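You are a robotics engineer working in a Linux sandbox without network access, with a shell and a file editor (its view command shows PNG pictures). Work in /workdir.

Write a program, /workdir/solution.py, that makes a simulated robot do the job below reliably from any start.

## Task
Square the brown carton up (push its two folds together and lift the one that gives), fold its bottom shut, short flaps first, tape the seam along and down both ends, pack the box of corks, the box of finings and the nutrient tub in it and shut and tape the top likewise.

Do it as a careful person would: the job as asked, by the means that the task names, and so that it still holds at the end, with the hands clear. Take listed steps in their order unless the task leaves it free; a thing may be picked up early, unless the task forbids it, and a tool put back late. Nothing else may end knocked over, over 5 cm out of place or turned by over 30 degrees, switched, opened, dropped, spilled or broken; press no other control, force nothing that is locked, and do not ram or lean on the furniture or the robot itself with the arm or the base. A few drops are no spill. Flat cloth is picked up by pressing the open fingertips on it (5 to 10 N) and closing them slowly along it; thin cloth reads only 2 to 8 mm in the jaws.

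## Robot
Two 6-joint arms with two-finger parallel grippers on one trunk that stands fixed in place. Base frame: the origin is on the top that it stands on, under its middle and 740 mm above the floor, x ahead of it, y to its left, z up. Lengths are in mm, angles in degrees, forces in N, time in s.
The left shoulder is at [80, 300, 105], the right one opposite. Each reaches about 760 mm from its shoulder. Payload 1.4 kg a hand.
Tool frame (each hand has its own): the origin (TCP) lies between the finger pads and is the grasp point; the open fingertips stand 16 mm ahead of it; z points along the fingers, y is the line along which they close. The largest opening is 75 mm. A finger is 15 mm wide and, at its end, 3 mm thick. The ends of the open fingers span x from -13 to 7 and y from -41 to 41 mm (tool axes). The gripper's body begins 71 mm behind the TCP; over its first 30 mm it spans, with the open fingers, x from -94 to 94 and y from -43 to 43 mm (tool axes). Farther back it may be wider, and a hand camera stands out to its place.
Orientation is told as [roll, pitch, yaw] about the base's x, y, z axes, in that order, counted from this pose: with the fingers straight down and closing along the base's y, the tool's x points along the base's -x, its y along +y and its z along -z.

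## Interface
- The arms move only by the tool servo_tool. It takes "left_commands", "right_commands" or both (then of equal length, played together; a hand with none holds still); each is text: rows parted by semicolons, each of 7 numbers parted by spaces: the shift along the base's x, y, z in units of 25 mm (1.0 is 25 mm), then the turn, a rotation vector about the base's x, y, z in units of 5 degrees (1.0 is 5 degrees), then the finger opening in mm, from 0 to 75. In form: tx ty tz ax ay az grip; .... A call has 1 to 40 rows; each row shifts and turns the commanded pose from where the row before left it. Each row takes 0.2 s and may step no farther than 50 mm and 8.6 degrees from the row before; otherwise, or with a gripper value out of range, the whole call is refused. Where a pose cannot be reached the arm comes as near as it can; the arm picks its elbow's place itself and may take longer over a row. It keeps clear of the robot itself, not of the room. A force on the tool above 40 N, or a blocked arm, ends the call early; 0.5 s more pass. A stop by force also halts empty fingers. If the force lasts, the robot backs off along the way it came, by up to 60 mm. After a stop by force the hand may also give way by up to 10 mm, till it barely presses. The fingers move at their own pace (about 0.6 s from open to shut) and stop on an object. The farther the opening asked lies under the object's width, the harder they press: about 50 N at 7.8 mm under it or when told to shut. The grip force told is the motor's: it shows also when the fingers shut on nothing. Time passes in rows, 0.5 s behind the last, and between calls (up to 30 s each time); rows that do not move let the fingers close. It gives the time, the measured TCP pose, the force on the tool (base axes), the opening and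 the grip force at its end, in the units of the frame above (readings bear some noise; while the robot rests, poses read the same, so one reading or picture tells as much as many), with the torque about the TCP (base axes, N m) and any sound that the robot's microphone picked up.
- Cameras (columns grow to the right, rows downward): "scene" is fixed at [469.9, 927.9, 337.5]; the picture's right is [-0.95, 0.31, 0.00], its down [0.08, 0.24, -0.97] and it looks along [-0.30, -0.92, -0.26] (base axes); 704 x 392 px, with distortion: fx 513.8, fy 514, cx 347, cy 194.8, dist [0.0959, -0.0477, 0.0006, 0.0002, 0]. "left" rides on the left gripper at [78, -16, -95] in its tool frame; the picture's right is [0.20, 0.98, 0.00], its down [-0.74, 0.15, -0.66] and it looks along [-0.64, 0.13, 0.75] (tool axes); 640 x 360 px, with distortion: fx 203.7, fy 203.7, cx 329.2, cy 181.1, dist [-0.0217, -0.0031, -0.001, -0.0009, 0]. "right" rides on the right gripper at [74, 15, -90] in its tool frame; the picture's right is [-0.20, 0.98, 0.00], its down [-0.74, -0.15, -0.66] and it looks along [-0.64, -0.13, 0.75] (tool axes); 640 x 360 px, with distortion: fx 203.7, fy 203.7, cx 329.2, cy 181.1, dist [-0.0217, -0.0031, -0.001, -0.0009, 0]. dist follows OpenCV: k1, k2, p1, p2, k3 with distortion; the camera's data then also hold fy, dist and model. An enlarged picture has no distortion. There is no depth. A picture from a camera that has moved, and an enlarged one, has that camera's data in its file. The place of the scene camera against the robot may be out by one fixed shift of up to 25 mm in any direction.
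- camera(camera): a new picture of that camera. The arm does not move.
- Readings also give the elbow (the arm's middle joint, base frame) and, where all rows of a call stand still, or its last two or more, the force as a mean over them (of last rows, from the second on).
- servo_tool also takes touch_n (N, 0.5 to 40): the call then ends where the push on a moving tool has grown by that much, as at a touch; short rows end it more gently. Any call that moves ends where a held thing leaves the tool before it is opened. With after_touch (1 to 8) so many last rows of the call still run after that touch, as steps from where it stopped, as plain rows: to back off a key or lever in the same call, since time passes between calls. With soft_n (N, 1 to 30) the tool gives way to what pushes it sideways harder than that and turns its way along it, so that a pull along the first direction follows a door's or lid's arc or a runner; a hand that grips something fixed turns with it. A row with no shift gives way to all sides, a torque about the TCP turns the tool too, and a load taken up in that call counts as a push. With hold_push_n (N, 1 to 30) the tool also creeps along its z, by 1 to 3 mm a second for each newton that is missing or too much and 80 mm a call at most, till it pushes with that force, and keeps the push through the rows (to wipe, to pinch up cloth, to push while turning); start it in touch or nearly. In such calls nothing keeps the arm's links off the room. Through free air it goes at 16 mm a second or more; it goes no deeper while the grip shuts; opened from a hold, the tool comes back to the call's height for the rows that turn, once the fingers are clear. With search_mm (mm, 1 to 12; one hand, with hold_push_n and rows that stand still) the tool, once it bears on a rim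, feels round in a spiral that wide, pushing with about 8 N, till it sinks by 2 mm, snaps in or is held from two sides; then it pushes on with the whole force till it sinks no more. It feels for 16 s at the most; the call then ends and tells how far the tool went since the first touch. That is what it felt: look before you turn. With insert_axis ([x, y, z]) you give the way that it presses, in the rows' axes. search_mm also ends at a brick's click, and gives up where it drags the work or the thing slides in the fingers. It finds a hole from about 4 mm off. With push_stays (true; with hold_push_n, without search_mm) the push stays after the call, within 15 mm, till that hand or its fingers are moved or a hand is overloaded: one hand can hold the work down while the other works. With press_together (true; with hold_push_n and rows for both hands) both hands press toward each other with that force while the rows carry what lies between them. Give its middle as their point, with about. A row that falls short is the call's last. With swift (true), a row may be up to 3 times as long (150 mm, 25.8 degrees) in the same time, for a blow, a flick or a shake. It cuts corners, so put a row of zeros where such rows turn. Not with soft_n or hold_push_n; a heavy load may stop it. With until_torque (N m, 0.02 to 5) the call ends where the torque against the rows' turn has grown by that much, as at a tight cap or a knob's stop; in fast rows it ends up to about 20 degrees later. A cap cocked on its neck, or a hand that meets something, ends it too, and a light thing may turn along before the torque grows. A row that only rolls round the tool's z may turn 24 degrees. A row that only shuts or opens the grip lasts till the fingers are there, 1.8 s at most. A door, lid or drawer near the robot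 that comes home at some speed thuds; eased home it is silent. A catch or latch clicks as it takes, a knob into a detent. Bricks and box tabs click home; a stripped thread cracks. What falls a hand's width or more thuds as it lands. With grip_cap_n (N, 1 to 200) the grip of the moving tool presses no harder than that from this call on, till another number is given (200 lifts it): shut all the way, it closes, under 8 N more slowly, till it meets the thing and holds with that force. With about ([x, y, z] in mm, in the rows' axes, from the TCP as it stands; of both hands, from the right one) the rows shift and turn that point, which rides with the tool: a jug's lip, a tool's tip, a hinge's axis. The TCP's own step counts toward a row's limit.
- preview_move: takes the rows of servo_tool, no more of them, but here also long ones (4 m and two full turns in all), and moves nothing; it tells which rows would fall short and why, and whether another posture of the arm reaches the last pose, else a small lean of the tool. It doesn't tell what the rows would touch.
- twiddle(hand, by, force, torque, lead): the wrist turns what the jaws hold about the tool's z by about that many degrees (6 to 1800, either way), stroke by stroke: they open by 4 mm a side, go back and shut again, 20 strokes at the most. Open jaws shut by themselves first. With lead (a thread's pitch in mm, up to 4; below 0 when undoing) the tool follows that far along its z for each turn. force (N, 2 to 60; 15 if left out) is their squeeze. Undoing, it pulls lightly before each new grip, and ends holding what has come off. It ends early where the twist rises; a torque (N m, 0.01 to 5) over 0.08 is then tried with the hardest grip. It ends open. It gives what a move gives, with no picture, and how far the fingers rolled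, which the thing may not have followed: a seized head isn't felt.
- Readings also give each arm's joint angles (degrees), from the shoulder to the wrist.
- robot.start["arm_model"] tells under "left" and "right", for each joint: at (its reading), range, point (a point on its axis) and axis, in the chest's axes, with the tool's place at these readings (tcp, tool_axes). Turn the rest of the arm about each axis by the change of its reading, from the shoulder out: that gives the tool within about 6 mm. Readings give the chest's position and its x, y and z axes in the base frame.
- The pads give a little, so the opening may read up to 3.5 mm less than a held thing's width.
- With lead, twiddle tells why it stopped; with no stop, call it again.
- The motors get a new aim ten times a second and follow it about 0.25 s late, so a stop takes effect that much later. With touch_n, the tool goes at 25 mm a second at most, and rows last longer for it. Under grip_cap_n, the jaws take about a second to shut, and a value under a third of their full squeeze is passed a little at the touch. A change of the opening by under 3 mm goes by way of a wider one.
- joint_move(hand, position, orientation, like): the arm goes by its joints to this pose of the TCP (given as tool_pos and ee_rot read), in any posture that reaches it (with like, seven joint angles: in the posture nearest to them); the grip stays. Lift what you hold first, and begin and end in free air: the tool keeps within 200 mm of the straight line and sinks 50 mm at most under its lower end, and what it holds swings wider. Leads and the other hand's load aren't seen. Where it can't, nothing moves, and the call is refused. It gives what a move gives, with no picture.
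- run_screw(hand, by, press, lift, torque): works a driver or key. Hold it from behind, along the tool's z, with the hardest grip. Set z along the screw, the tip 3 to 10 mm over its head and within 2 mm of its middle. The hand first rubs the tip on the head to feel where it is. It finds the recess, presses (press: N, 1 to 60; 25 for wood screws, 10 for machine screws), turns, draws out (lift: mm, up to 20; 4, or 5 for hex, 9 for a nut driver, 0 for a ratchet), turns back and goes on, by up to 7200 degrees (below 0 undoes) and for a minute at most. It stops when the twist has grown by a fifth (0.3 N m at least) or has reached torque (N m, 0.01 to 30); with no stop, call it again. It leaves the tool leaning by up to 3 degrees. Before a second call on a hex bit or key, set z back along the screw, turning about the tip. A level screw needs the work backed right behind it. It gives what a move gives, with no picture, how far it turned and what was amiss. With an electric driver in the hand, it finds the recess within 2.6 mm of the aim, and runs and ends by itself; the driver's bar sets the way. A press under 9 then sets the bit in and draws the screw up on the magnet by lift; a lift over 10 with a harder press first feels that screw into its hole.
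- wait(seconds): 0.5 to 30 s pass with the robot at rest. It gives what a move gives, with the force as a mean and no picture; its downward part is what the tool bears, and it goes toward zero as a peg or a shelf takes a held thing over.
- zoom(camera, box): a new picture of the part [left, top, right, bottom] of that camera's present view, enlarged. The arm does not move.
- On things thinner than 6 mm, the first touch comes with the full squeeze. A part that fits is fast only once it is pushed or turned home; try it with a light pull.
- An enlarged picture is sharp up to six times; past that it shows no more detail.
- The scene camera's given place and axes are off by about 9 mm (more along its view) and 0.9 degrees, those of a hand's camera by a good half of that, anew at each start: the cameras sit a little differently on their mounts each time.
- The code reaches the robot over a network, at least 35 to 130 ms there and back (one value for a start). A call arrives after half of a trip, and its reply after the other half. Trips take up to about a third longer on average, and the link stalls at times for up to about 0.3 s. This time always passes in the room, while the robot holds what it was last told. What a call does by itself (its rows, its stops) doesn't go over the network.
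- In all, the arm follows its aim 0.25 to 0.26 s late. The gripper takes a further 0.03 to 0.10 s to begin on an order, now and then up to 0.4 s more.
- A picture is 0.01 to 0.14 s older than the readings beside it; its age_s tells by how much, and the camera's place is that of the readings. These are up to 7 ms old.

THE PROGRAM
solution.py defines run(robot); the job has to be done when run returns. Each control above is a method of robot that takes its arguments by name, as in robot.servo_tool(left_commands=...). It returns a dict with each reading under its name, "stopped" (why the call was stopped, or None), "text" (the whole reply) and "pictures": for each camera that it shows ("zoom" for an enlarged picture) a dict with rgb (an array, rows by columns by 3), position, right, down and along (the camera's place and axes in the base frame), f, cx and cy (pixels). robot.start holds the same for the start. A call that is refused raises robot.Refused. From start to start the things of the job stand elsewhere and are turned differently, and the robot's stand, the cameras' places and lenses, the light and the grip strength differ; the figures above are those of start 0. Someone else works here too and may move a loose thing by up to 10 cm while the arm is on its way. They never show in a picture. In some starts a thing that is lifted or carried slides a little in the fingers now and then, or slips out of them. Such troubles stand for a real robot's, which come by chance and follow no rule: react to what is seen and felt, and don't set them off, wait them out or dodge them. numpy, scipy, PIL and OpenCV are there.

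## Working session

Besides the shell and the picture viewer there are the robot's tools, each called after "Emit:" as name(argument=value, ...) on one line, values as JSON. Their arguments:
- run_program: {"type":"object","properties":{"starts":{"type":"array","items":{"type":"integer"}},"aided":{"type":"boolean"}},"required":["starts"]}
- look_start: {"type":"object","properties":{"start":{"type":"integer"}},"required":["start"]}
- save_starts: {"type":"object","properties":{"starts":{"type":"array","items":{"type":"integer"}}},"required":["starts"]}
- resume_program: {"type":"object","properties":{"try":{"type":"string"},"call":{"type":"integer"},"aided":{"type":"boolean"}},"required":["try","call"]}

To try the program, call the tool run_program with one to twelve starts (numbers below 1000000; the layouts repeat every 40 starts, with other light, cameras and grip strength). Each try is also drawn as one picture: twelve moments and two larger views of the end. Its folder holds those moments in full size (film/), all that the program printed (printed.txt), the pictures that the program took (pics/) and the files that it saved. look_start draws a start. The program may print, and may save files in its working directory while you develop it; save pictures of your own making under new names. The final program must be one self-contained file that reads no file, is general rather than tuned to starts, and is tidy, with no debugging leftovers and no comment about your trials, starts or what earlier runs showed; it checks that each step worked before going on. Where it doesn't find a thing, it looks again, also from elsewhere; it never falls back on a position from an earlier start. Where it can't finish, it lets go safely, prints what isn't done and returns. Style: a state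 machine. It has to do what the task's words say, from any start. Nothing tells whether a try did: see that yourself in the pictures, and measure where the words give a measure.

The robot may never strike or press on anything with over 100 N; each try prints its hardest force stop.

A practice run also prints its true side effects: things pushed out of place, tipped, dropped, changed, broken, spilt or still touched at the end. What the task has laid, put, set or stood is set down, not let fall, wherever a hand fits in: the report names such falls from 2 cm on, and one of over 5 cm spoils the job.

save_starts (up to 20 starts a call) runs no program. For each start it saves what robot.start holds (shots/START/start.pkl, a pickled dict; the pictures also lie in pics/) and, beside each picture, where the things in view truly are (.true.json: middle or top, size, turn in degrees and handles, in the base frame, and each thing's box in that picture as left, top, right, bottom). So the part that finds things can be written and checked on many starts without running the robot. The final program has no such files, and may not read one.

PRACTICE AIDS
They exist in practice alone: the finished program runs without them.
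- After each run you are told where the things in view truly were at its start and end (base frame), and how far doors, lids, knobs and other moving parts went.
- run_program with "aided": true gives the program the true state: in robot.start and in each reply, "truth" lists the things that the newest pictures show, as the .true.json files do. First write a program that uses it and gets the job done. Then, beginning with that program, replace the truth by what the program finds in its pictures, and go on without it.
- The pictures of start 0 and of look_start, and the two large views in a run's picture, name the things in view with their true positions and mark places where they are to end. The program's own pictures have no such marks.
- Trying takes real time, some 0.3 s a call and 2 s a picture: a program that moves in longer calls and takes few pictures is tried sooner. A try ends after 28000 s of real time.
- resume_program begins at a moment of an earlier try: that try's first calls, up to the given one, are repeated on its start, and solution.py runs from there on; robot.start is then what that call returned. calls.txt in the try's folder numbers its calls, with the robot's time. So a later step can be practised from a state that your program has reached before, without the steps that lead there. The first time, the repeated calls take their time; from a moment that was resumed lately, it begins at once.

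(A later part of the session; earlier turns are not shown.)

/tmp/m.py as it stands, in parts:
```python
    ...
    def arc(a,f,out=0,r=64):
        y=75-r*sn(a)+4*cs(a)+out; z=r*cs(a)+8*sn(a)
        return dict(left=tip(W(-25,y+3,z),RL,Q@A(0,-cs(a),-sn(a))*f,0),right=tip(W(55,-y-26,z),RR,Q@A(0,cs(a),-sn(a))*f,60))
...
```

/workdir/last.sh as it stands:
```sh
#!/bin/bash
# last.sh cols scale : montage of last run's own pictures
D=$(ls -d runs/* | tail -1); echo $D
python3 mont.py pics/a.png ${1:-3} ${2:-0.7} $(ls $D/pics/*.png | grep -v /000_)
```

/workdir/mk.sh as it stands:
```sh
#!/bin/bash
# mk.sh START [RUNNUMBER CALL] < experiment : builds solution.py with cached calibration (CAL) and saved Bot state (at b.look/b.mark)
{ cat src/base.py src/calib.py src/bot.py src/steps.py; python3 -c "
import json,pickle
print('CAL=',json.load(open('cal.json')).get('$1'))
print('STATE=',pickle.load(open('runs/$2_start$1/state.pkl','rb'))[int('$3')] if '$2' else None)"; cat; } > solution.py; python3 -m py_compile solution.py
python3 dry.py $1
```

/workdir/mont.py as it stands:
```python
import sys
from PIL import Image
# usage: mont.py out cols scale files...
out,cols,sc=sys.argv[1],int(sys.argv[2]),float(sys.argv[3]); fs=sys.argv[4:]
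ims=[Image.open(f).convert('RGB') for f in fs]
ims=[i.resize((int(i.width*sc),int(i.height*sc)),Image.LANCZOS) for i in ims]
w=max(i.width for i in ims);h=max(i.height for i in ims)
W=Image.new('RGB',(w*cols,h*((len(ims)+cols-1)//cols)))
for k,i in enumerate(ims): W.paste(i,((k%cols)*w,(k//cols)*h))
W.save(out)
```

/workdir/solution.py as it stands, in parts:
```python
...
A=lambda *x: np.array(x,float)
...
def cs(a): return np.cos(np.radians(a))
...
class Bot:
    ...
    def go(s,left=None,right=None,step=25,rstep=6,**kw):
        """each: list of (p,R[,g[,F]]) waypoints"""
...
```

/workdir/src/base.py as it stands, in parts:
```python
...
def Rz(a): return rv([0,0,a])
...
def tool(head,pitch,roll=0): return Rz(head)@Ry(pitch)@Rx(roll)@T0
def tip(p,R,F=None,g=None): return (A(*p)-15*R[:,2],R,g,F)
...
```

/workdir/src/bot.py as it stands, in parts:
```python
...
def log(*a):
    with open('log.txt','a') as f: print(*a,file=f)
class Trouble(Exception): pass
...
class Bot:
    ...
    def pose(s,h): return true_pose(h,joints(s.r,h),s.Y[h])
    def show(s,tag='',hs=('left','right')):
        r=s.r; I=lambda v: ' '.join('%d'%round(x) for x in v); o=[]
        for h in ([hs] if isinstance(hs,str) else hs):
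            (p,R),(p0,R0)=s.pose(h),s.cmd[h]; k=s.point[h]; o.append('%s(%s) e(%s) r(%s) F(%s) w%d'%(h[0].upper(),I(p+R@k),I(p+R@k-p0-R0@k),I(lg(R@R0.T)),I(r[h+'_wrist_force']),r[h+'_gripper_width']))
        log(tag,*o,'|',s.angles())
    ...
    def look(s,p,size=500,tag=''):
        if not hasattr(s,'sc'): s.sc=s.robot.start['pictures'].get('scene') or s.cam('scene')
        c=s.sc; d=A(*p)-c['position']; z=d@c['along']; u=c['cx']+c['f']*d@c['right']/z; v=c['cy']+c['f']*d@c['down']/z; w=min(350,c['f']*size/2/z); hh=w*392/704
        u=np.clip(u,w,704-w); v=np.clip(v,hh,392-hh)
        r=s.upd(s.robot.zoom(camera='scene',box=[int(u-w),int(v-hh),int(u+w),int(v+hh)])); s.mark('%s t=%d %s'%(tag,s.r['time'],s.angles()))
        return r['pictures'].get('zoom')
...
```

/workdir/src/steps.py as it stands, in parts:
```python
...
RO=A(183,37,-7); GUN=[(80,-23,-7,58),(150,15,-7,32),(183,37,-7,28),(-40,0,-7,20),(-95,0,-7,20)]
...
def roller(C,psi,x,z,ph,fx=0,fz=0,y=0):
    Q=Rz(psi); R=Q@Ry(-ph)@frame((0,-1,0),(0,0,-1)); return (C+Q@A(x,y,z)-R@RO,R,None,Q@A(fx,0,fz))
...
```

```bash
cd /workdir && D=$(./last.sh 4 0.55); sed 's/[bflr]b=[0-9]* *//g; s/I([^)]*) y[-0-9]*//' $D/log.txt | grep -v '!' | cut -c1-200
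```

```text
left L(282 70 118) e(-1 2 -5) r(1 1 0) F(1 0 8) w0 | C(296 118 64) y12 t90 ft=90 lt=117 lw=87 rt=90
== call 261  t=643 C(296 118 64) y12 t90 ft=90 lt=117 lw=87 rt=90
off L(282 69 119) e(-1 2 -5) r(1 1 0) F(1 1 8) w0 R(160 -38 167) e(-4 5 1) r(1 2 -1) F(1 -1 -2) w0 | C(296 118 64) y12 t90 ft=90 lt=90 lw=87 rt=90
== call 264  t=653 C(296 118 64) y12 t90 ft=90 lt=90 lw=87 rt=90
press L(282 69 118) e(-1 1 -6) r(1 1 0) F(0 0 8) w0 R(354 12 96) e(5 -22 -29) r(-6 3 -7) F(3 -4 7) w59 | bt=13 C(272 147 64) y28 t90 ft=90 lt=90 lw=87 rt=90
== call 266  t=661 bt=13 C(272 147 64) y28 t90 ft=90 lt=90 lw=87 rt=90
hold L(283 75 113) e(0 7 -11) r(2 2 2) F(-2 3 9) w0 R(390 31 101) e(13 -23 -24) r(-6 1 -7) F(4 -6 8) w74 | bt=12 C(250 164 64) y39 t90 ft=90  lt=92 lw=87 rt=90
alone L(266 170 171) e(4 2 6) r(0 -1 1) F(0 -1 -2) w0 R(350 24 59) e(-27 -30 -66) r(-11 10 -3) F(2 0 1) w74 | bt=6 C(217 184 64) y44 t90 ft=50  lt=88 lw=87 rt=87
== call 270  t=673 bt=6 C(217 184 64) y44 t90 ft=50  lt=88 lw=87 rt=87
grip L(375 387 23) e(1 1 1) r(0 0 1) F(0 -1 4) w21 | bt=6 C(217 184 64) y44 t90  lt=88 lw=87 rt=87
pre L(177 17 62) e(-1 2 -1) r(1 0 0) F(-1 -1 -2) w21 | bt=6 C(217 184 64) y44 t90  lt=88 lw=87 rt=87
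== call 277  t=691 bt=6 C(217 184 64) y44 t90  lt=88 lw=87 rt=87
(-62, 6, -15, 0, -3) [-82.  14. -17.] [0.3, -0.3, -3.8] [] bt=6 C(235 208 64) y48 t90  lt=88 lw=87 rt=87
== call 280  t=701 bt=6 C(235 208 64) y48 t90  lt=88 lw=87 rt=87
lift R(383 48 143) e(-2 2 -2) r(0 1 -1) F(-1 0 -2) w74 | bt=6 C(235 209 65) y48 t90 ft=50  lt=88 lw=87 rt=87
side R(330 -37 55) e(-27 -27 -64) r(-12 12 -6) F(-1 -1 1) w74 | bt=6 C(235 209 65) y48 t90 ft=50  lt=88 lw=87 
(95, 6, -39, 0, -8) [ 96.   2. -17.] [-6.0, 0.2, -4.0] [] C(324 214 65) y81 t90 ft=50  lt=88 lw=87 rt=86
== call 285  t=721 C(324 214 65) y81 t90 ft=50  lt=88 lw=87 rt=86
(123, -60, -50, -6, 0) [ 66.  13. -34.] [-0.8, -1.0, -1.7] [] C(344 209 65) y88 t90 ft=42  lt=88 lw=87 rt=86
== call 287  t=729 C(344 209 65) y88 t90 ft=42  lt=88 lw=87 rt=86
(123, -60, -38, -6, 0) [ 72.  11. -48.] [6.6, -0.5, -3.0] [] bt=3 C(344 210 64) y88 t90 ft=40  lt=88 lw=87 rt=86
== call 289  t=732 bt=3 C(344 210 64) y88 t90 ft=40  lt=88 lw=87 rt=86
(170, 20, -30) [175.  -3.  22.] [-0.8, 0.3, -5.6] [] bt=3 C(345 212 65) y89 t90 ft=42  lt=88 lw=87 rt=86
== call 291  t=739 bt=3 C(345 212 65) y89 t90 ft=42  lt=88 lw=87 rt=86
```

View /workdir/pics/a.png

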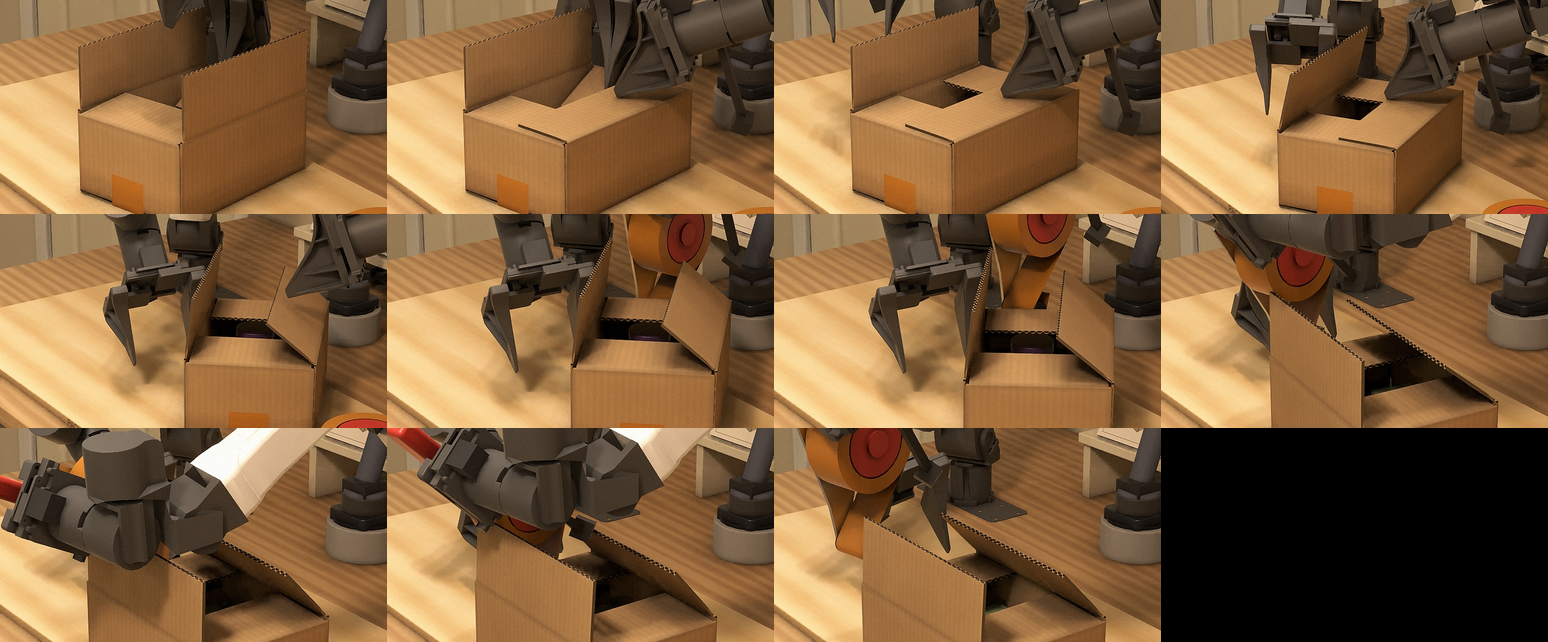

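```bash
cd /workdir; sed -n '/^def main/,$p' runs/049_start11/solution.py | python3 -c "
import sys
s=sys.stdin.read()
L=s.split('\n'); i=[k for k,l in enumerate(L) if 'AA=(' in l][0]
L=L[:i+1]+L[i+5:]
s='\n'.join(L).replace('W(55,-y-26,z)','W(-3,-y-26,z)')
s=s.replace(\"b.go(right=[arc(a,min(1+a*.3,4+.03*a))['right']\",\"b.go(left=[(None,None,0,Q@A(0,-.8*cs(a)*min(1+a*.3,4+.03*a),-8)) for a in AA],right=[arc(a,min(1+a*.3,4+.03*a))['right']\")
print(s)" > /tmp/m.py; sed -n 7,12p /tmp/m.py; ./mk.sh 11 049 264 < /tmp/m.py
```

```text
    AA=(0,10,20,30,40,50,60,75,88)
    b.move('right',*arc(0,0,25)['right'][:3]); b.look(C,450)
    b.go(left=[(None,None,0,Q@A(0,-.8*cs(a)*min(1+a*.3,4+.03*a),-8)) for a in AA],right=[arc(a,min(1+a*.3,4+.03*a))['right'] for a in AA]+[arc(90,9)['right']],step=4,hold=1); b.show('press'); b.look(C,500); b.wait(4)
    b.point['right']=A(0,0,12)
    RS=tool(psi+62,35); b.go(right=[tip(W(60,-45,18),RR),tip(W(64,0,22),RS,A(0,0,-2),75),tip(W(64,0,8),RS,A(0,0,-4)),tip(W(64,0,8),RS,A(0,0,-12))],step=8,hold=1); b.show('hold')
    b.go(left=[(None,None),tip(W(-25,40,25),RL),tip(W(-25,130,50),RL)],step=12); b.show('alone'); b.look(C,500)
dry: CAP! right 9.0 8.8
NEAR! 4 [16, 18, 21] [array([276.,  76., 128.]), array([374.,  45., 131.])]
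CAP! right 12.0 9.8
NEAR! 4 [0, 18, 21] [array([255., 176., 170.]), array([374.,  45., 131.])]
IK! left margin 1 [374. 385. 134.] [ 13.  24. -17.  86.   1.  11.]
NEAR! -11 [40, 36, 19] [array([267.,  26., 310.]), array([374.,  45., 131.])]
NEAR! -18 [3, 36, 19] [array([267.,  26., 310.]), array([380.,  36., 149.])]
CAP! right 9.0 8.6
NEAR! -9 [0, 35, 21] [array([267.,  26., 310.]), array([357., -21., 124.])]
NEAR! 5 [18, 35, 18] [array([494.,  74., 289.]), array([357., -21., 124.])]
```

Emit:
resume_program(try="049_start11", call=264, aided=true)

```text
start 11: the program ran to its end; ended at 742 s after 29 calls; force stops 0; side effects: parcel finings on the floor; parcel nutrient on the floor; parcel gun is still touched; picture: runs/050_start11/film.png
truly, at the start (base frame, mm): brown carton middle [348.0, -25.0, 14.0], turned 89.0 degrees; box of corks middle [232.0, -215.0, 37.0], turned -86.0 degrees; brown carton inside top [392.0, -26.0, 91.0], turned 89.0 degrees; box of finings middle [322.0, -229.0, 40.0], turned 103.0 degrees; nutrient tub middle [421.0, -181.0, 44.0], turned -148.0 degrees; red tape gun middle [329.0, 363.0, 41.0], turned -176.0 degrees; brown carton right bottom flap middle [435.0, 159.0, 16.0], turned to -0.0 degrees (shut 90.0, open 0.0); brown carton right wall middle [350.0, 160.0, 16.0], turned to 2.0 degrees (shut 90.0, open 0.0); brown carton back wall middle [350.0, 125.0, 23.0], turned to 178.0 degrees (shut 90.0, open 0.0); brown carton back bottom flap middle [438.0, 124.0, 23.0], turned to 0.0 degrees (shut 90.0, open 0.0); brown carton back top flap middle [261.0, 126.0, 23.0], turned to 0.0 degrees (shut 90.0, open 0.0); brown carton left bottom flap middle [432.0, -61.0, 20.0], turned to 0.0 degrees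 (shut 90.0, open 0.0); brown carton left wall middle [347.0, -60.0, 20.0], turned to 2.0 degrees (shut 90.0, open 0.0); packing board middle [329.0, 50.0, 6.0], turned 89.0 degrees; brown carton left top flap middle [262.0, -59.0, 20.0], turned to 0.0 degrees (shut 90.0, open 0.0); brown carton front bottom flap middle [436.0, -26.0, 14.0], turned to 0.0 degrees (shut 90.0, open 0.0)
truly, at the end (base frame, mm): brown carton middle [871.0, 218.0, -680.0], turned 154.0 degrees; box of corks middle [796.0, 172.0, -704.0], turned 171.0 degrees; box of finings middle [748.0, 132.0, -704.0], turned -27.0 degrees; red tape gun middle [505.0, 85.0, 293.0], turned -167.0 degrees; packing board middle [329.0, 50.0, 6.0], turned 89.0 degrees; crusher frame middle [210.0, -20.0, -315.0], turned 90.0 degrees; bearing middle [350.0, -150.0, -356.0], turned 90.0 degrees; crusher board middle [250.0, -10.0, -372.0], turned 90.0 degrees; bearing middle [350.0, -210.0, -356.0], turned 90.0 degrees
truly, parts that move: brown carton right bottom flap turns from 90 (shut) to 0 (open) degrees: -0 at the start, -0 to 89.7 on the way, 89.7 at the end; brown carton right wall turns from 90 (shut) to 0 (open) degrees: 2 at the start, 2 to 87.5 on the way, 87.5 at the end; brown carton back wall turns from 90 (shut) to 0 (open) degrees: 178 at the start, 92.5 to 178 on the way, 92.5 at the end; brown carton back bottom flap turns from 90 (shut) to 0 (open) degrees: 0 at the start, 0 to 90 on the way, 90 at the end; brown carton back top flap turns from 90 (shut) to 0 (open) degrees: 0 at the start, 0 to 90.3 on the way, 89 at the end; brown carton left bottom flap turns from 90 (shut) to 0 (open) degrees: 0 at the start, 0 to 89.7 on the way, 89.7 at the end; brown carton left wall turns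 from 90 (shut) to 0 (open) degrees: 2 at the start, 2 to 87.5 on the way, 87.5 at the end; brown carton left top flap turns from 90 (shut) to 0 (open) degrees: 0 at the start, 0 to 117.4 on the way, 89.7 at the end
```

```bash
cd /workdir && D=$(./last.sh 4 0.55); sed 's/[bflr]b=[0-9]* *//g; s/I([^)]*) y[-0-9]*//' $D/log.txt | grep -v '!' | cut -c1-200
```

```text
== call 266  t=654 C(296 118 64) y12 t90 ft=90 lt=90 lw=87 rt=90
press L(281 67 120) e(-2 -1 -4) r(0 1 0) F(0 -1 7) w0 R(291 24 123) e(-2 2 -1) r(0 1 -2) F(-2 -1 11) w60 | bt=90 C(292 133 64) y13 t90 ft=90 lt=90 lw=87 rt=90
== call 268  t=662 bt=90 C(292 133 64) y13 t90 ft=90 lt=90 lw=87 rt=90
hold L(281 67 119) e(-2 -1 -5) r(0 1 0) F(0 -1 8) w0 R(373 58 121) e(-4 4 -3) r(-1 1 -1) F(0 -1 12) w74 | bt=88 C(292 133 64) y13 t90 ft=90 lt=90 lw=87 rt=90
alone L(266 170 171) e(4 3 5) r(0 -1 1) F(0 -2 -2) w0 R(373 58 121) e(-4 4 -4) r(0 1 -1) F(0 0 11) w74 | bt=88 C(292 133 64) y13 t90 ft=90 lt=90 lw=87 rt=90
== call 272  t=675 bt=88 C(292 133 64) y13 t90 ft=90 lt=90 lw=87 rt=90
grip L(375 386 23) e(1 1 1) r(0 0 1) F(-1 -1 3) w21 | bt=89 C(292 133 64) y13 t90 ft=90 lt=90 lw=87 rt=90
pre L(178 17 61) e(0 2 -2) r(1 0 0) F(-1 0 -3) w21 | bt=89 C(292 134 64) y13 t90 ft=90 lt=90 lw=87 rt=90
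== call 279  t=694 bt=89 C(292 134 64) y13 t90 ft=90 lt=90 lw=87 rt=90
   >> heard: rip, rip, rip, rip
(-62, 6, -15, 0, -3) [-119.   25.  -20.] [-1.8, -0.1, -3.9] [] bt=89 C(293 134 64) y13 t90 ft=90 lt=90 lw=87 rt=90
== call 282  t=703 bt=89 C(293 134 64) y13 t90 ft=90 lt=90 lw=87 rt=90
lift R(382 47 142) e(-3 2 -2) r(-1 1 -1) F(-1 0 -3) w74 | bt=89 C(320 140 64) y10 t90 ft=90  lt=89 lw=87 rt=89
side R(348 -8 117) e(-9 2 -3) r(-1 5 -3) F(2 -2 15) w74 | bt=89 C(320 140 64) y10 t90 ft=89  lt=89 lw=87 rt=89
(95, 6, -39, 0, -8) [ 87.   4. -22.] [-6.4, -0.6, -4.2] [] bt=89 C(494 176 65) y13 t90 ft=89  lt=89 lw=87 rt=89
== call 287  t=723 bt=89 C(494 176 65) y13 t90 ft=89  lt=89 lw=87 rt=89
   >> heard: snap, thud, thud, thud, thud
(123, -60, -50, -6, 0) [ 72.  16. -42.] [0.2, 0.2, -1.9] ['heard: snap, thud, thud, thud, thud'] C(871 218 -680) y154 t93
== call 289  t=731 C(871 218 -680) y154 t93
(123, -60, -38, -6, 0) [ 66.  11. -49.] [6.1, -0.5, -4.1] [] C(871 218 -680) y154 t93
== call 291  t=734 C(871 218 -680) y154 t93
(170, 20, -30) [176.  -2.  22.] [0.0, 1.0, -7.2] [] C(871 218 -680) y154 t93
== call 293  t=741 C(871 218 -680) y154 t93
```

View /workdir/pics/a.png

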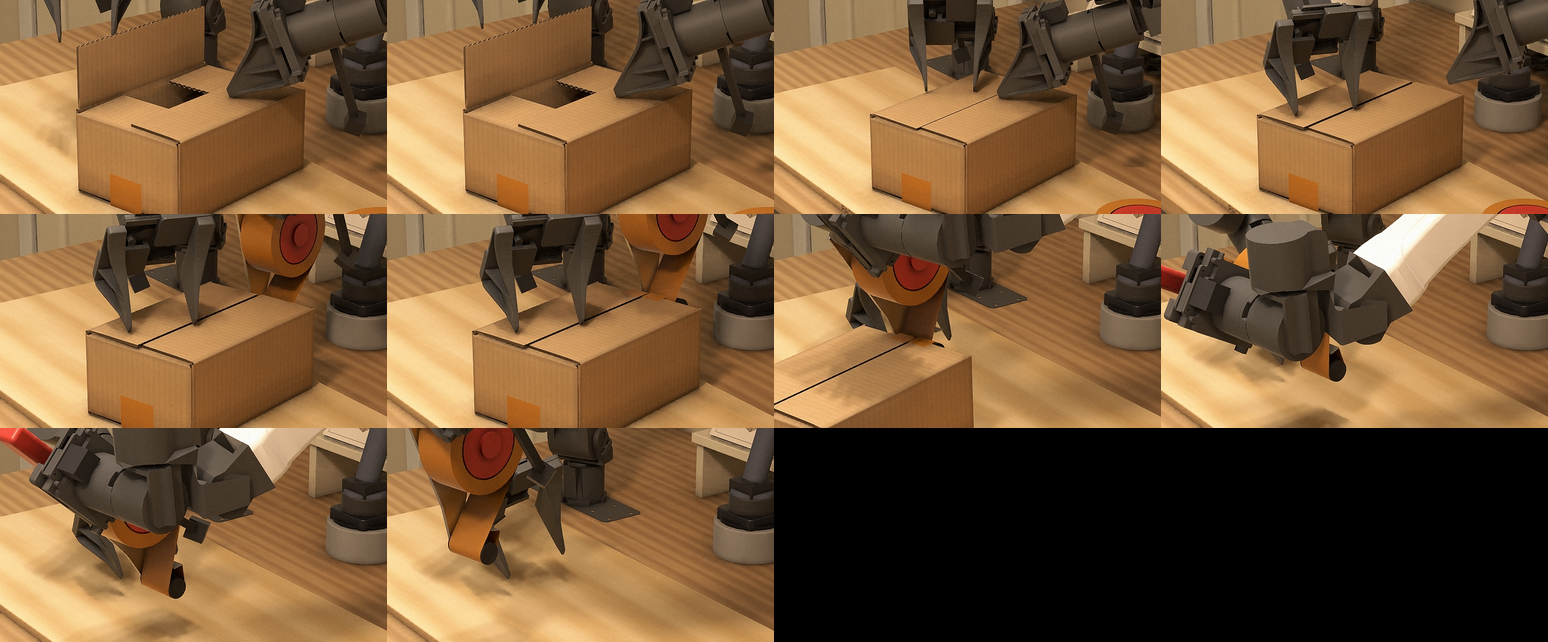

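```bash
cd /workdir
cat >> src/steps.py <<'E'
class Roller:
    def __init__(s,b,C,psi): s.b,s.C,s.psi=b,C,psi; s.bias=np.zeros(3)
    def where(s): p,R=s.b.pose('left'); return (p+R@RO-s.C)@Rz(s.psi)
    def to(s,x,z,ph,fx=0,fz=0,tol=8):
        free=A(abs(fx)<1.5,1,abs(fz)<1.5)
        for k in range(6):
            u=A(x,0,z)+s.bias; s.b.go(left=roller(s.C,s.psi,u[0],u[2],ph,fx,fz,u[1]),step=5); e=(A(x,0,z)-s.where())*free; s.bias=np.clip(s.bias+.6*e,-25,25)
            log((x,z,ph,fx,fz),s.where().round(),'b',s.bias.round(),s.b.r['left_wrist_force'],[l[7:] for l in s.b.r['text'].split('\n') if 'heard' in l])
            if np.abs(e).max()<tol: return s.where()
        raise Trouble('roller stuck')
E
./mk.sh 11 050 279 <<'E'
def main(b):
    C,psi=A(312.5,59.7,118),13; Q=Rz(psi); W=lambda *v: C+Q@A(*v); r=Roller(b,C,psi)
    r.to(-140,-58,-20,tol=3); r.to(-124,-58,-20); r.to(-119,-58,-20,3); r.to(-119,-58,-20,6)
    for z in (-48,-38,-28,-18): r.to(-119,z,-20,6)
    x=round(r.to(-119,-14,-20,2)[0]); r.to(x,-5,-20,1.5); r.to(x+1,8,-20,tol=4); r.to(x+10,12,-20,tol=5); r.to(-102,12,-20,tol=4); b.look(W(-100,0,0),250)
    r.to(-100,6,-20,0,-3); r.to(-97,6,-20,0,-7); r.to(-85,6,-20,0,-8); r.to(-72,6,-20,0,-8); r.to(-68,6,-15,0,-4); b.look(W(-100,0,0),250)
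    R0=tool(psi+62,28); R1=tool(psi+80,28); b.go(right=[tip(W(64,0,3),R0),tip(W(70,-10,25),R0)],step=8,hold=2); b.show('lift','right')
    b.go(right=[tip(W(50,-55,25),R1,None,60),tip(W(30,-58,2),R1),tip(W(30,-58,0),R1,A(0,0,-14))],step=10,hold=2); b.show('side','right')
    for x in range(-55,100,25): r.to(x,6,-20-max(x,0)*.2,0,-8,tol=12)
    b.look(C,450); r.to(105,5,-45,0,-7,tol=4); r.to(110,5,-48,0,-2); r.to(124,6,-50,tol=5); r.to(133,-4,-50,tol=5); r.to(131,-17,-50,tol=4); r.to(125,-17,-50,-3); r.to(123,-18,-50,-6)
    for z in (-32,-46,-60): r.to(123,z,-50,-6)
    b.look(C,450); r.to(123,-60,-38,-6); r.to(128,-60,-38,tol=20); r.to(160,-50,-38,tol=20); r.to(170,30,-30,tol=20); b.look(C,450)
E
```

```text
dry: TROUBLE! roller stuck
```

Emit:
resume_program(try="050_start11", call=279, aided=true)

```text
start 11: the program ran to its end; ended at 765 s after 52 calls; force stops 0; side effects: parcel back top is still touched; parcel gun is still touched; picture: runs/051_start11/film.png
truly, at the start (base frame, mm): brown carton middle [348.0, -25.0, 14.0], turned 89.0 degrees; box of corks middle [232.0, -215.0, 37.0], turned -86.0 degrees; brown carton inside top [392.0, -26.0, 91.0], turned 89.0 degrees; box of finings middle [322.0, -229.0, 40.0], turned 103.0 degrees; nutrient tub middle [421.0, -181.0, 44.0], turned -148.0 degrees; red tape gun middle [329.0, 363.0, 41.0], turned -176.0 degrees; brown carton right bottom flap middle [435.0, 159.0, 16.0], turned to -0.0 degrees (shut 90.0, open 0.0); brown carton right wall middle [350.0, 160.0, 16.0], turned to 2.0 degrees (shut 90.0, open 0.0); brown carton back wall middle [350.0, 125.0, 23.0], turned to 178.0 degrees (shut 90.0, open 0.0); brown carton back bottom flap middle [438.0, 124.0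, 23.0], turned to 0.0 degrees (shut 90.0, open 0.0); brown carton back top flap middle [261.0, 126.0, 23.0], turned to 0.0 degrees (shut 90.0, open 0.0); brown carton left bottom flap middle [432.0, -61.0, 20.0], turned to 0.0 degrees (shut 90.0, open 0.0); brown carton left wall middle [347.0, -60.0, 20.0], turned to 2.0 degrees (shut 90.0, open 0.0); packing board middle [329.0, 50.0, 6.0], turned 89.0 degrees; brown carton left top flap middle [262.0, -59.0, 20.0], turned to 0.0 degrees (shut 90.0, open 0.0); brown carton front bottom flap middle [436.0, -26.0, 14.0], turned to 0.0 degrees (shut 90.0, open 0.0)
truly, at the end (base frame, mm): brown carton middle [292.0, 134.0, 64.0], turned 13.0 degrees; brown carton back top flap middle [326.0, 23.0, 115.0], turned to 90.3 degrees (shut 90.0, open 0.0); red tape gun middle [495.0, 105.0, 305.0], turned -168.0 degrees; brown carton back wall middle [334.0, -14.0, 64.0], turned to 92.6 degrees (shut 90.0, open 0.0); brown carton right top flap middle [385.0, 75.0, 111.0], turned to 90.0 degrees (shut 90.0, open 0.0); brown carton front top flap middle [301.0, 97.0, 115.0], turned to 90.2 degrees (shut 90.0, open 0.0); brown carton back bottom flap middle [325.0, 23.0, 14.0], turned to 90.0 degrees (shut 90.0, open 0.0); brown carton right wall middle [422.0, 86.0, 64.0], turned to 87.4 degrees (shut 90.0, open 0.0); packing board middle [329.0, 50.0, 6.0], turned 89.0 degrees; brown carton right bottom flap middle [385.0, 76.0, 17.0], turned to 89.7 degrees (shut 90.0, open 0.0); brown carton front bottom flap middle [301.0, 97.0, 14.0], turned to 90.0 degrees (shut 90.0, open 0.0); brown carton left wall middle [205.0, 34.0, 64.0], turned to 87.4 degrees (shut 90.0, open 0.0)
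truly, parts that move: brown carton right bottom flap turns from 90 (shut) to 0 (open) degrees: -0 at the start, -0 to 89.7 on the way, 89.7 at the end; brown carton right wall turns from 90 (shut) to 0 (open) degrees: 2 at the start, 2 to 87.5 on the way, 87.4 at the end; brown carton back wall turns from 90 (shut) to 0 (open) degrees: 178 at the start, 92.5 to 178 on the way, 92.6 at the end; brown carton back bottom flap turns from 90 (shut) to 0 (open) degrees: 0 at the start, 0 to 90 on the way, 90 at the end; brown carton back top flap turns from 90 (shut) to 0 (open) degrees: 0 at the start, 0 to 90.3 on the way, 90.3 at the end; brown carton left bottom flap turns from 90 (shut) to 0 (open) degrees: 0 at the start, 0 to 0 on the way, 0 at the end; brown carton left wall turns from 90 (shut) to 0 (open) degrees: 2 at the start, 2 to 87.5 on the way, 87.4 at the end; brown carton left top flap turns from 90 (shut) to 0 (open) degrees: 0 at the start, 0 to 90 on the way, 90 at the end
```

```bash
cd /workdir && D=$(./last.sh 3 0.7); sed 's/[bflr]b=[0-9]* *//g; s/I([^)]*) y[-0-9]*//; s/  */ /g; s/\. / /g' $D/log.txt | grep -v 'NEAR!' | cut -c1-200
```

```text
(-140, -58, -20, 0, 0) [-139 1 -56.] b [-1 -0 -1.] [0.9, -2.3, -2.1] []
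(-124, -58, -20, 0, 0) [-126 1 -59.] b [ 1 -1 -1.] [-3.2, 0.4, -6.1] []
(-119, -58, -20, 3, 0) [-122 0 -57.] b [ 1 -1 -1.] [-6.3, 0.4, -6.7] []
(-119, -58, -20, 6, 0) [-119 -3 -53.] b [ 1 0 -5.] [-7.6, -0.4, -5.1] []
(-119, -48, -20, 6, 0) [-118 -1 -47.] b [ 1 1 -5.] [-5.1, -1.7, -7.8] ['rip']
(-119, -38, -20, 6, 0) [-117 -1 -38.] b [ 1 1 -5.] [-5.6, -3.4, -7.6] ['rip']
(-119, -28, -20, 6, 0) [-117 -1 -27.] b [ 1 1 -5.] [-6.6, -2.0, -7.5] []
(-119, -18, -20, 6, 0) [-117 -0 -18.] b [ 1 1 -5.] [-6.2, -1.7, -6.2] ['rip']
(-119, -14, -20, 2, 0) [-118 1 -14.] b [ 1 1 -5.] [-2.8, -1.2, -6.9] []
(-118, -5, -20, 1.5, 0) [-116 -0 -3.] b [ 1 1 -7.] [-3.3, -0.6, -6.3] []
(-117, 8, -20, 0, 0) [-117 1 4.] b [ 1 0 -4.] [-1.3, 0.7, -6.8] []
(-108, 12, -20, 0, 0) [-107 1 9.] b [-0 -0 -3.] [-2.5, 0.7, -6.5] []
(-102, 12, -20, 0, 0) [-102 -1 12.] b [-0 0 -3.] [-2.1, 0.7, -6.6] []
== call 293 t=708 bt=89 C(294 134 64) y13 t90 ft=90 lt=90 lw=87 rt=90
(-100, 6, -20, 0, -3) [-101 -0 7.] b [ 0 0 -3.] [-0.2, -1.1, 1.9] ['rip']
(-97, 6, -20, 0, -7) [-100 1 6.] b [ 2 -0 -3.] [-1.5, -1.7, 3.6] []
(-85, 6, -20, 0, -8) [-98 1 6.] b [10 -1 -3.] [-2.8, -1.4, 2.7] []
(-85, 6, -20, 0, -8) [-95 2 6.] b [16 -2 -3.] [-3.1, -1.6, 3.2] []
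(-85, 6, -20, 0, -8) [-84 0 6.] b [15 -2 -3.] [-2.8, -0.3, 3.0] ['rip']
(-72, 6, -20, 0, -8) [-69 -1 6.] b [13 -2 -3.] [-2.8, -1.2, 2.3] []
(-68, 6, -15, 0, -4) [-59 -1 6.] b [ 8 -1 -3.] [3.0, 0.1, 2.2] ['rip']
(-68, 6, -15, 0, -4) [-58 -2 6.] b [ 2 -0 -3.] [1.4, -0.3, 2.0] []
(-68, 6, -15, 0, -4) [-58 -2 7.] b [-4 1 -3.] [2.6, 1.3, 1.7] []
(-68, 6, -15, 0, -4) [-62 -0 6.] b [-8 1 -3.] [2.0, 0.0, 1.1] []
== call 304 t=719 bt=90 C(294 134 64) y13 t90 ft=90 lt=90 lw=87 rt=90
lift R(379 65 143) e(-3 2 -2) r(0 1 -2) F(0 0 -3) w74 | bt=90 C(294 134 64) y13 t90 ft=90 lt=90 lw=87 rt=90
side R(352 11 119) e(-3 3 -1) r(-1 1 -2) F(0 -2 15) w60 | bt=90 C(294 134 64) y13 t90 ft=90 lt=90 lw=87 rt=90
(-55, 6, -20.0, 0, -8) [-60 0 6.] b [-5 1 -3.] [-1.7, -1.0, 2.0] []
(-30, 6, -20.0, 0, -8) [-42 2 7.] b [ 2 0 -3.] [-2.4, 0.3, 3.4] ['rip']
(-30, 6, -20.0, 0, -8) [-35 0 6.] b [ 5 0 -3.] [-2.1, -1.6, 3.2] []
(-5, 6, -20.0, 0, -8) [-8 0 6.] b [ 7 -0 -3.] [-2.8, 0.0, 1.7] ['rip']
(20, 6, -24.0, 0, -8) [20 -1 6.] b [ 8 0 -3.] [-3.6, -0.1, 3.2] ['rip']
 >> heard: rip, rip
(45, 6, -29.0, 0, -8) [50 0 6.] b [ 5 -0 -3.] [-3.8, -0.8, 3.5] ['rip, rip']
(70, 6, -34.0, 0, -8) [69 0 5.] b [ 5 -0 -3.] [-3.6, -0.4, 3.5] ['rip']
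(95, 6, -39.0, 0, -8) [91 -0 5.] b [ 8 -0 -3.] [-5.0, -0.3, 3.4] ['rip']
== call 315 t=742 bt=90 C(294 134 64) y13 t90 ft=90 lt=90 lw=87 rt=90
(105, 5, -45, 0, -7) [106 1 4.] b [ 7 -1 -3.] [-4.6, -0.9, 1.7] ['rip']
(110, 5, -48, 0, -2) [112 1 5.] b [ 7 -1 -3.] [-5.4, -0.4, -2.4] []
(124, 6, -50, 0, 0) [129 0 2.] b [ 4 -2 0.] [-5.9, 0.3, -5.4] []
(133, -4, -50, 0, 0) [136 -0 -5.] b [ 2 -1 1.] [-6.1, 0.1, -4.7] []
(131, -17, -50, 0, 0) [133 1 -14.] b [ 1 -2 -1.] [6.9, 0.3, -3.1] []
(125, -17, -50, -3, 0) [128 -1 -16.] b [ 1 -1 -2.] [8.6, 0.6, -2.1] []
(123, -18, -50, -6, 0) [125 -1 -17.] b [ 1 -1 -2.] [10.6, 0.5, -3.8] ['rip']
(123, -32, -50, -6, 0) [125 -1 -33.] b [ 1 -0 -2.] [6.6, 1.5, -2.4] ['rip']
(123, -46, -50, -6, 0) [125 -1 -47.] b [ 1 -0 -1.] [6.1, 2.0, -1.2] ['rip']
 >> heard: snap, rip
(123, -60, -50, -6, 0) [124 -1 -60.] b [ 1 0 -1.] [5.1, 0.8, -0.7] ['snap, rip']
== call 326 t=755 bt=90 C(293 134 64) y13 t90 ft=90 lt=90 lw=87 rt=90
 >> heard: snap
(123, -60, -38, -6, 0) [126 0 -60.] b [ 1 0 -1.] [10.6, 2.1, -3.7] ['snap']
(128, -60, -38, 0, 0) [133 1 -61.] b [-3 -0 -1.] [-5.3, 0.8, -4.8] []
(160, -50, -38, 0, 0) [165 -0 -52.] b [-5 -0 1.] [-5.3, 0.1, -5.0] []
(170, 30, -30, 0, 0) [170 -0 34.] b [-5 0 -1.] [0.0, 0.6, -6.3] []
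== call 331 t=765 bt=90 C(292 134 64) y13 t90 ft=90 lt=90 lw=87 rt=90
```

View /workdir/pics/a.png

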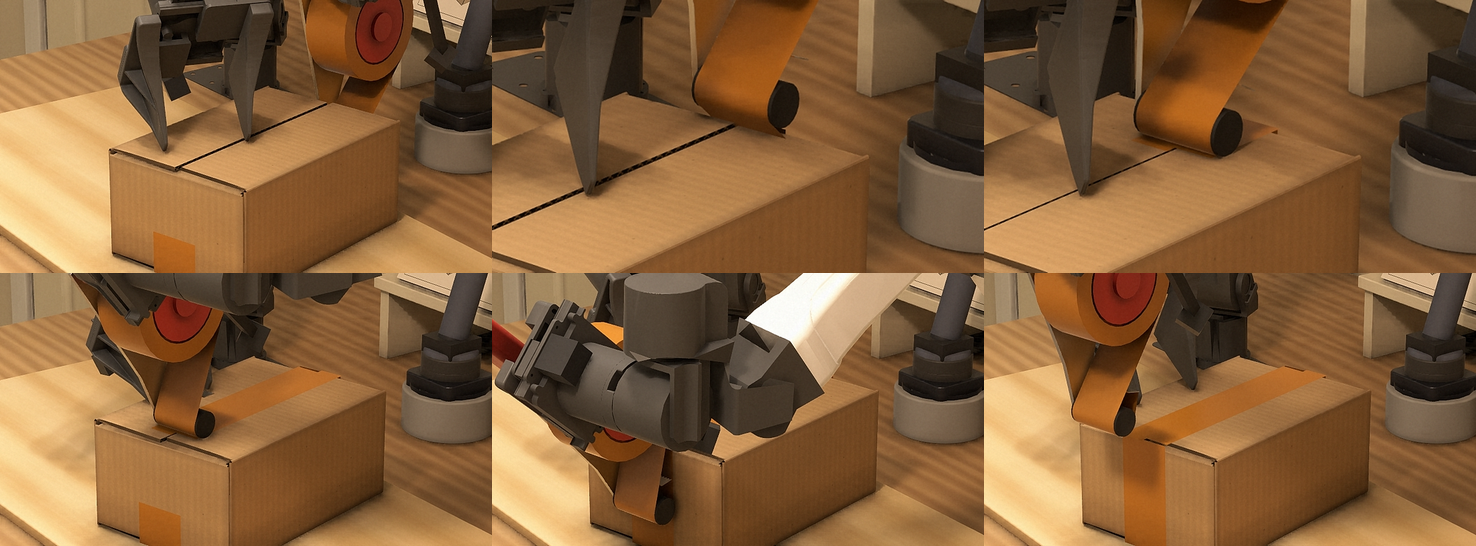

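```bash
cd /workdir; D=runs/051_start11; python3 - <<'E'
import cv2,glob
f=sorted(glob.glob('/workdir/runs/051_start11/pics/*.png')); a=cv2.imread(f[-1]); b=cv2.imread(sorted(glob.glob('/workdir/runs/039_start11/pics/*.png'))[-4]); print(a.shape,f[-1])
import numpy as np
cv2.imwrite('/workdir/pics/a.png',np.hstack([cv2.resize(a[100:392,130:560],None,fx=2,fy=2),cv2.resize(b[60:352,200:560],None,fx=2,fy=2)]))
E
```

```text
(390, 704, 3) /workdir/runs/051_start11/pics/403_zoom.pngTraceback (most recent call last):
  File "<stdin>", line 4, in <module>
    return _nx.concatenate(arrs, 1, dtype=dtype, casting=casting)
           ~~~~~~~~~~~~~~~^^^^^^^^^^^^^^^^^^^^^^^^^^^^^^^^^^^^^^^
ValueError: all the input array dimensions except for the concatenation axis must match exactly, but along dimension 0, the array at index 0 has size 580 and the array at index 1 has size 584
```

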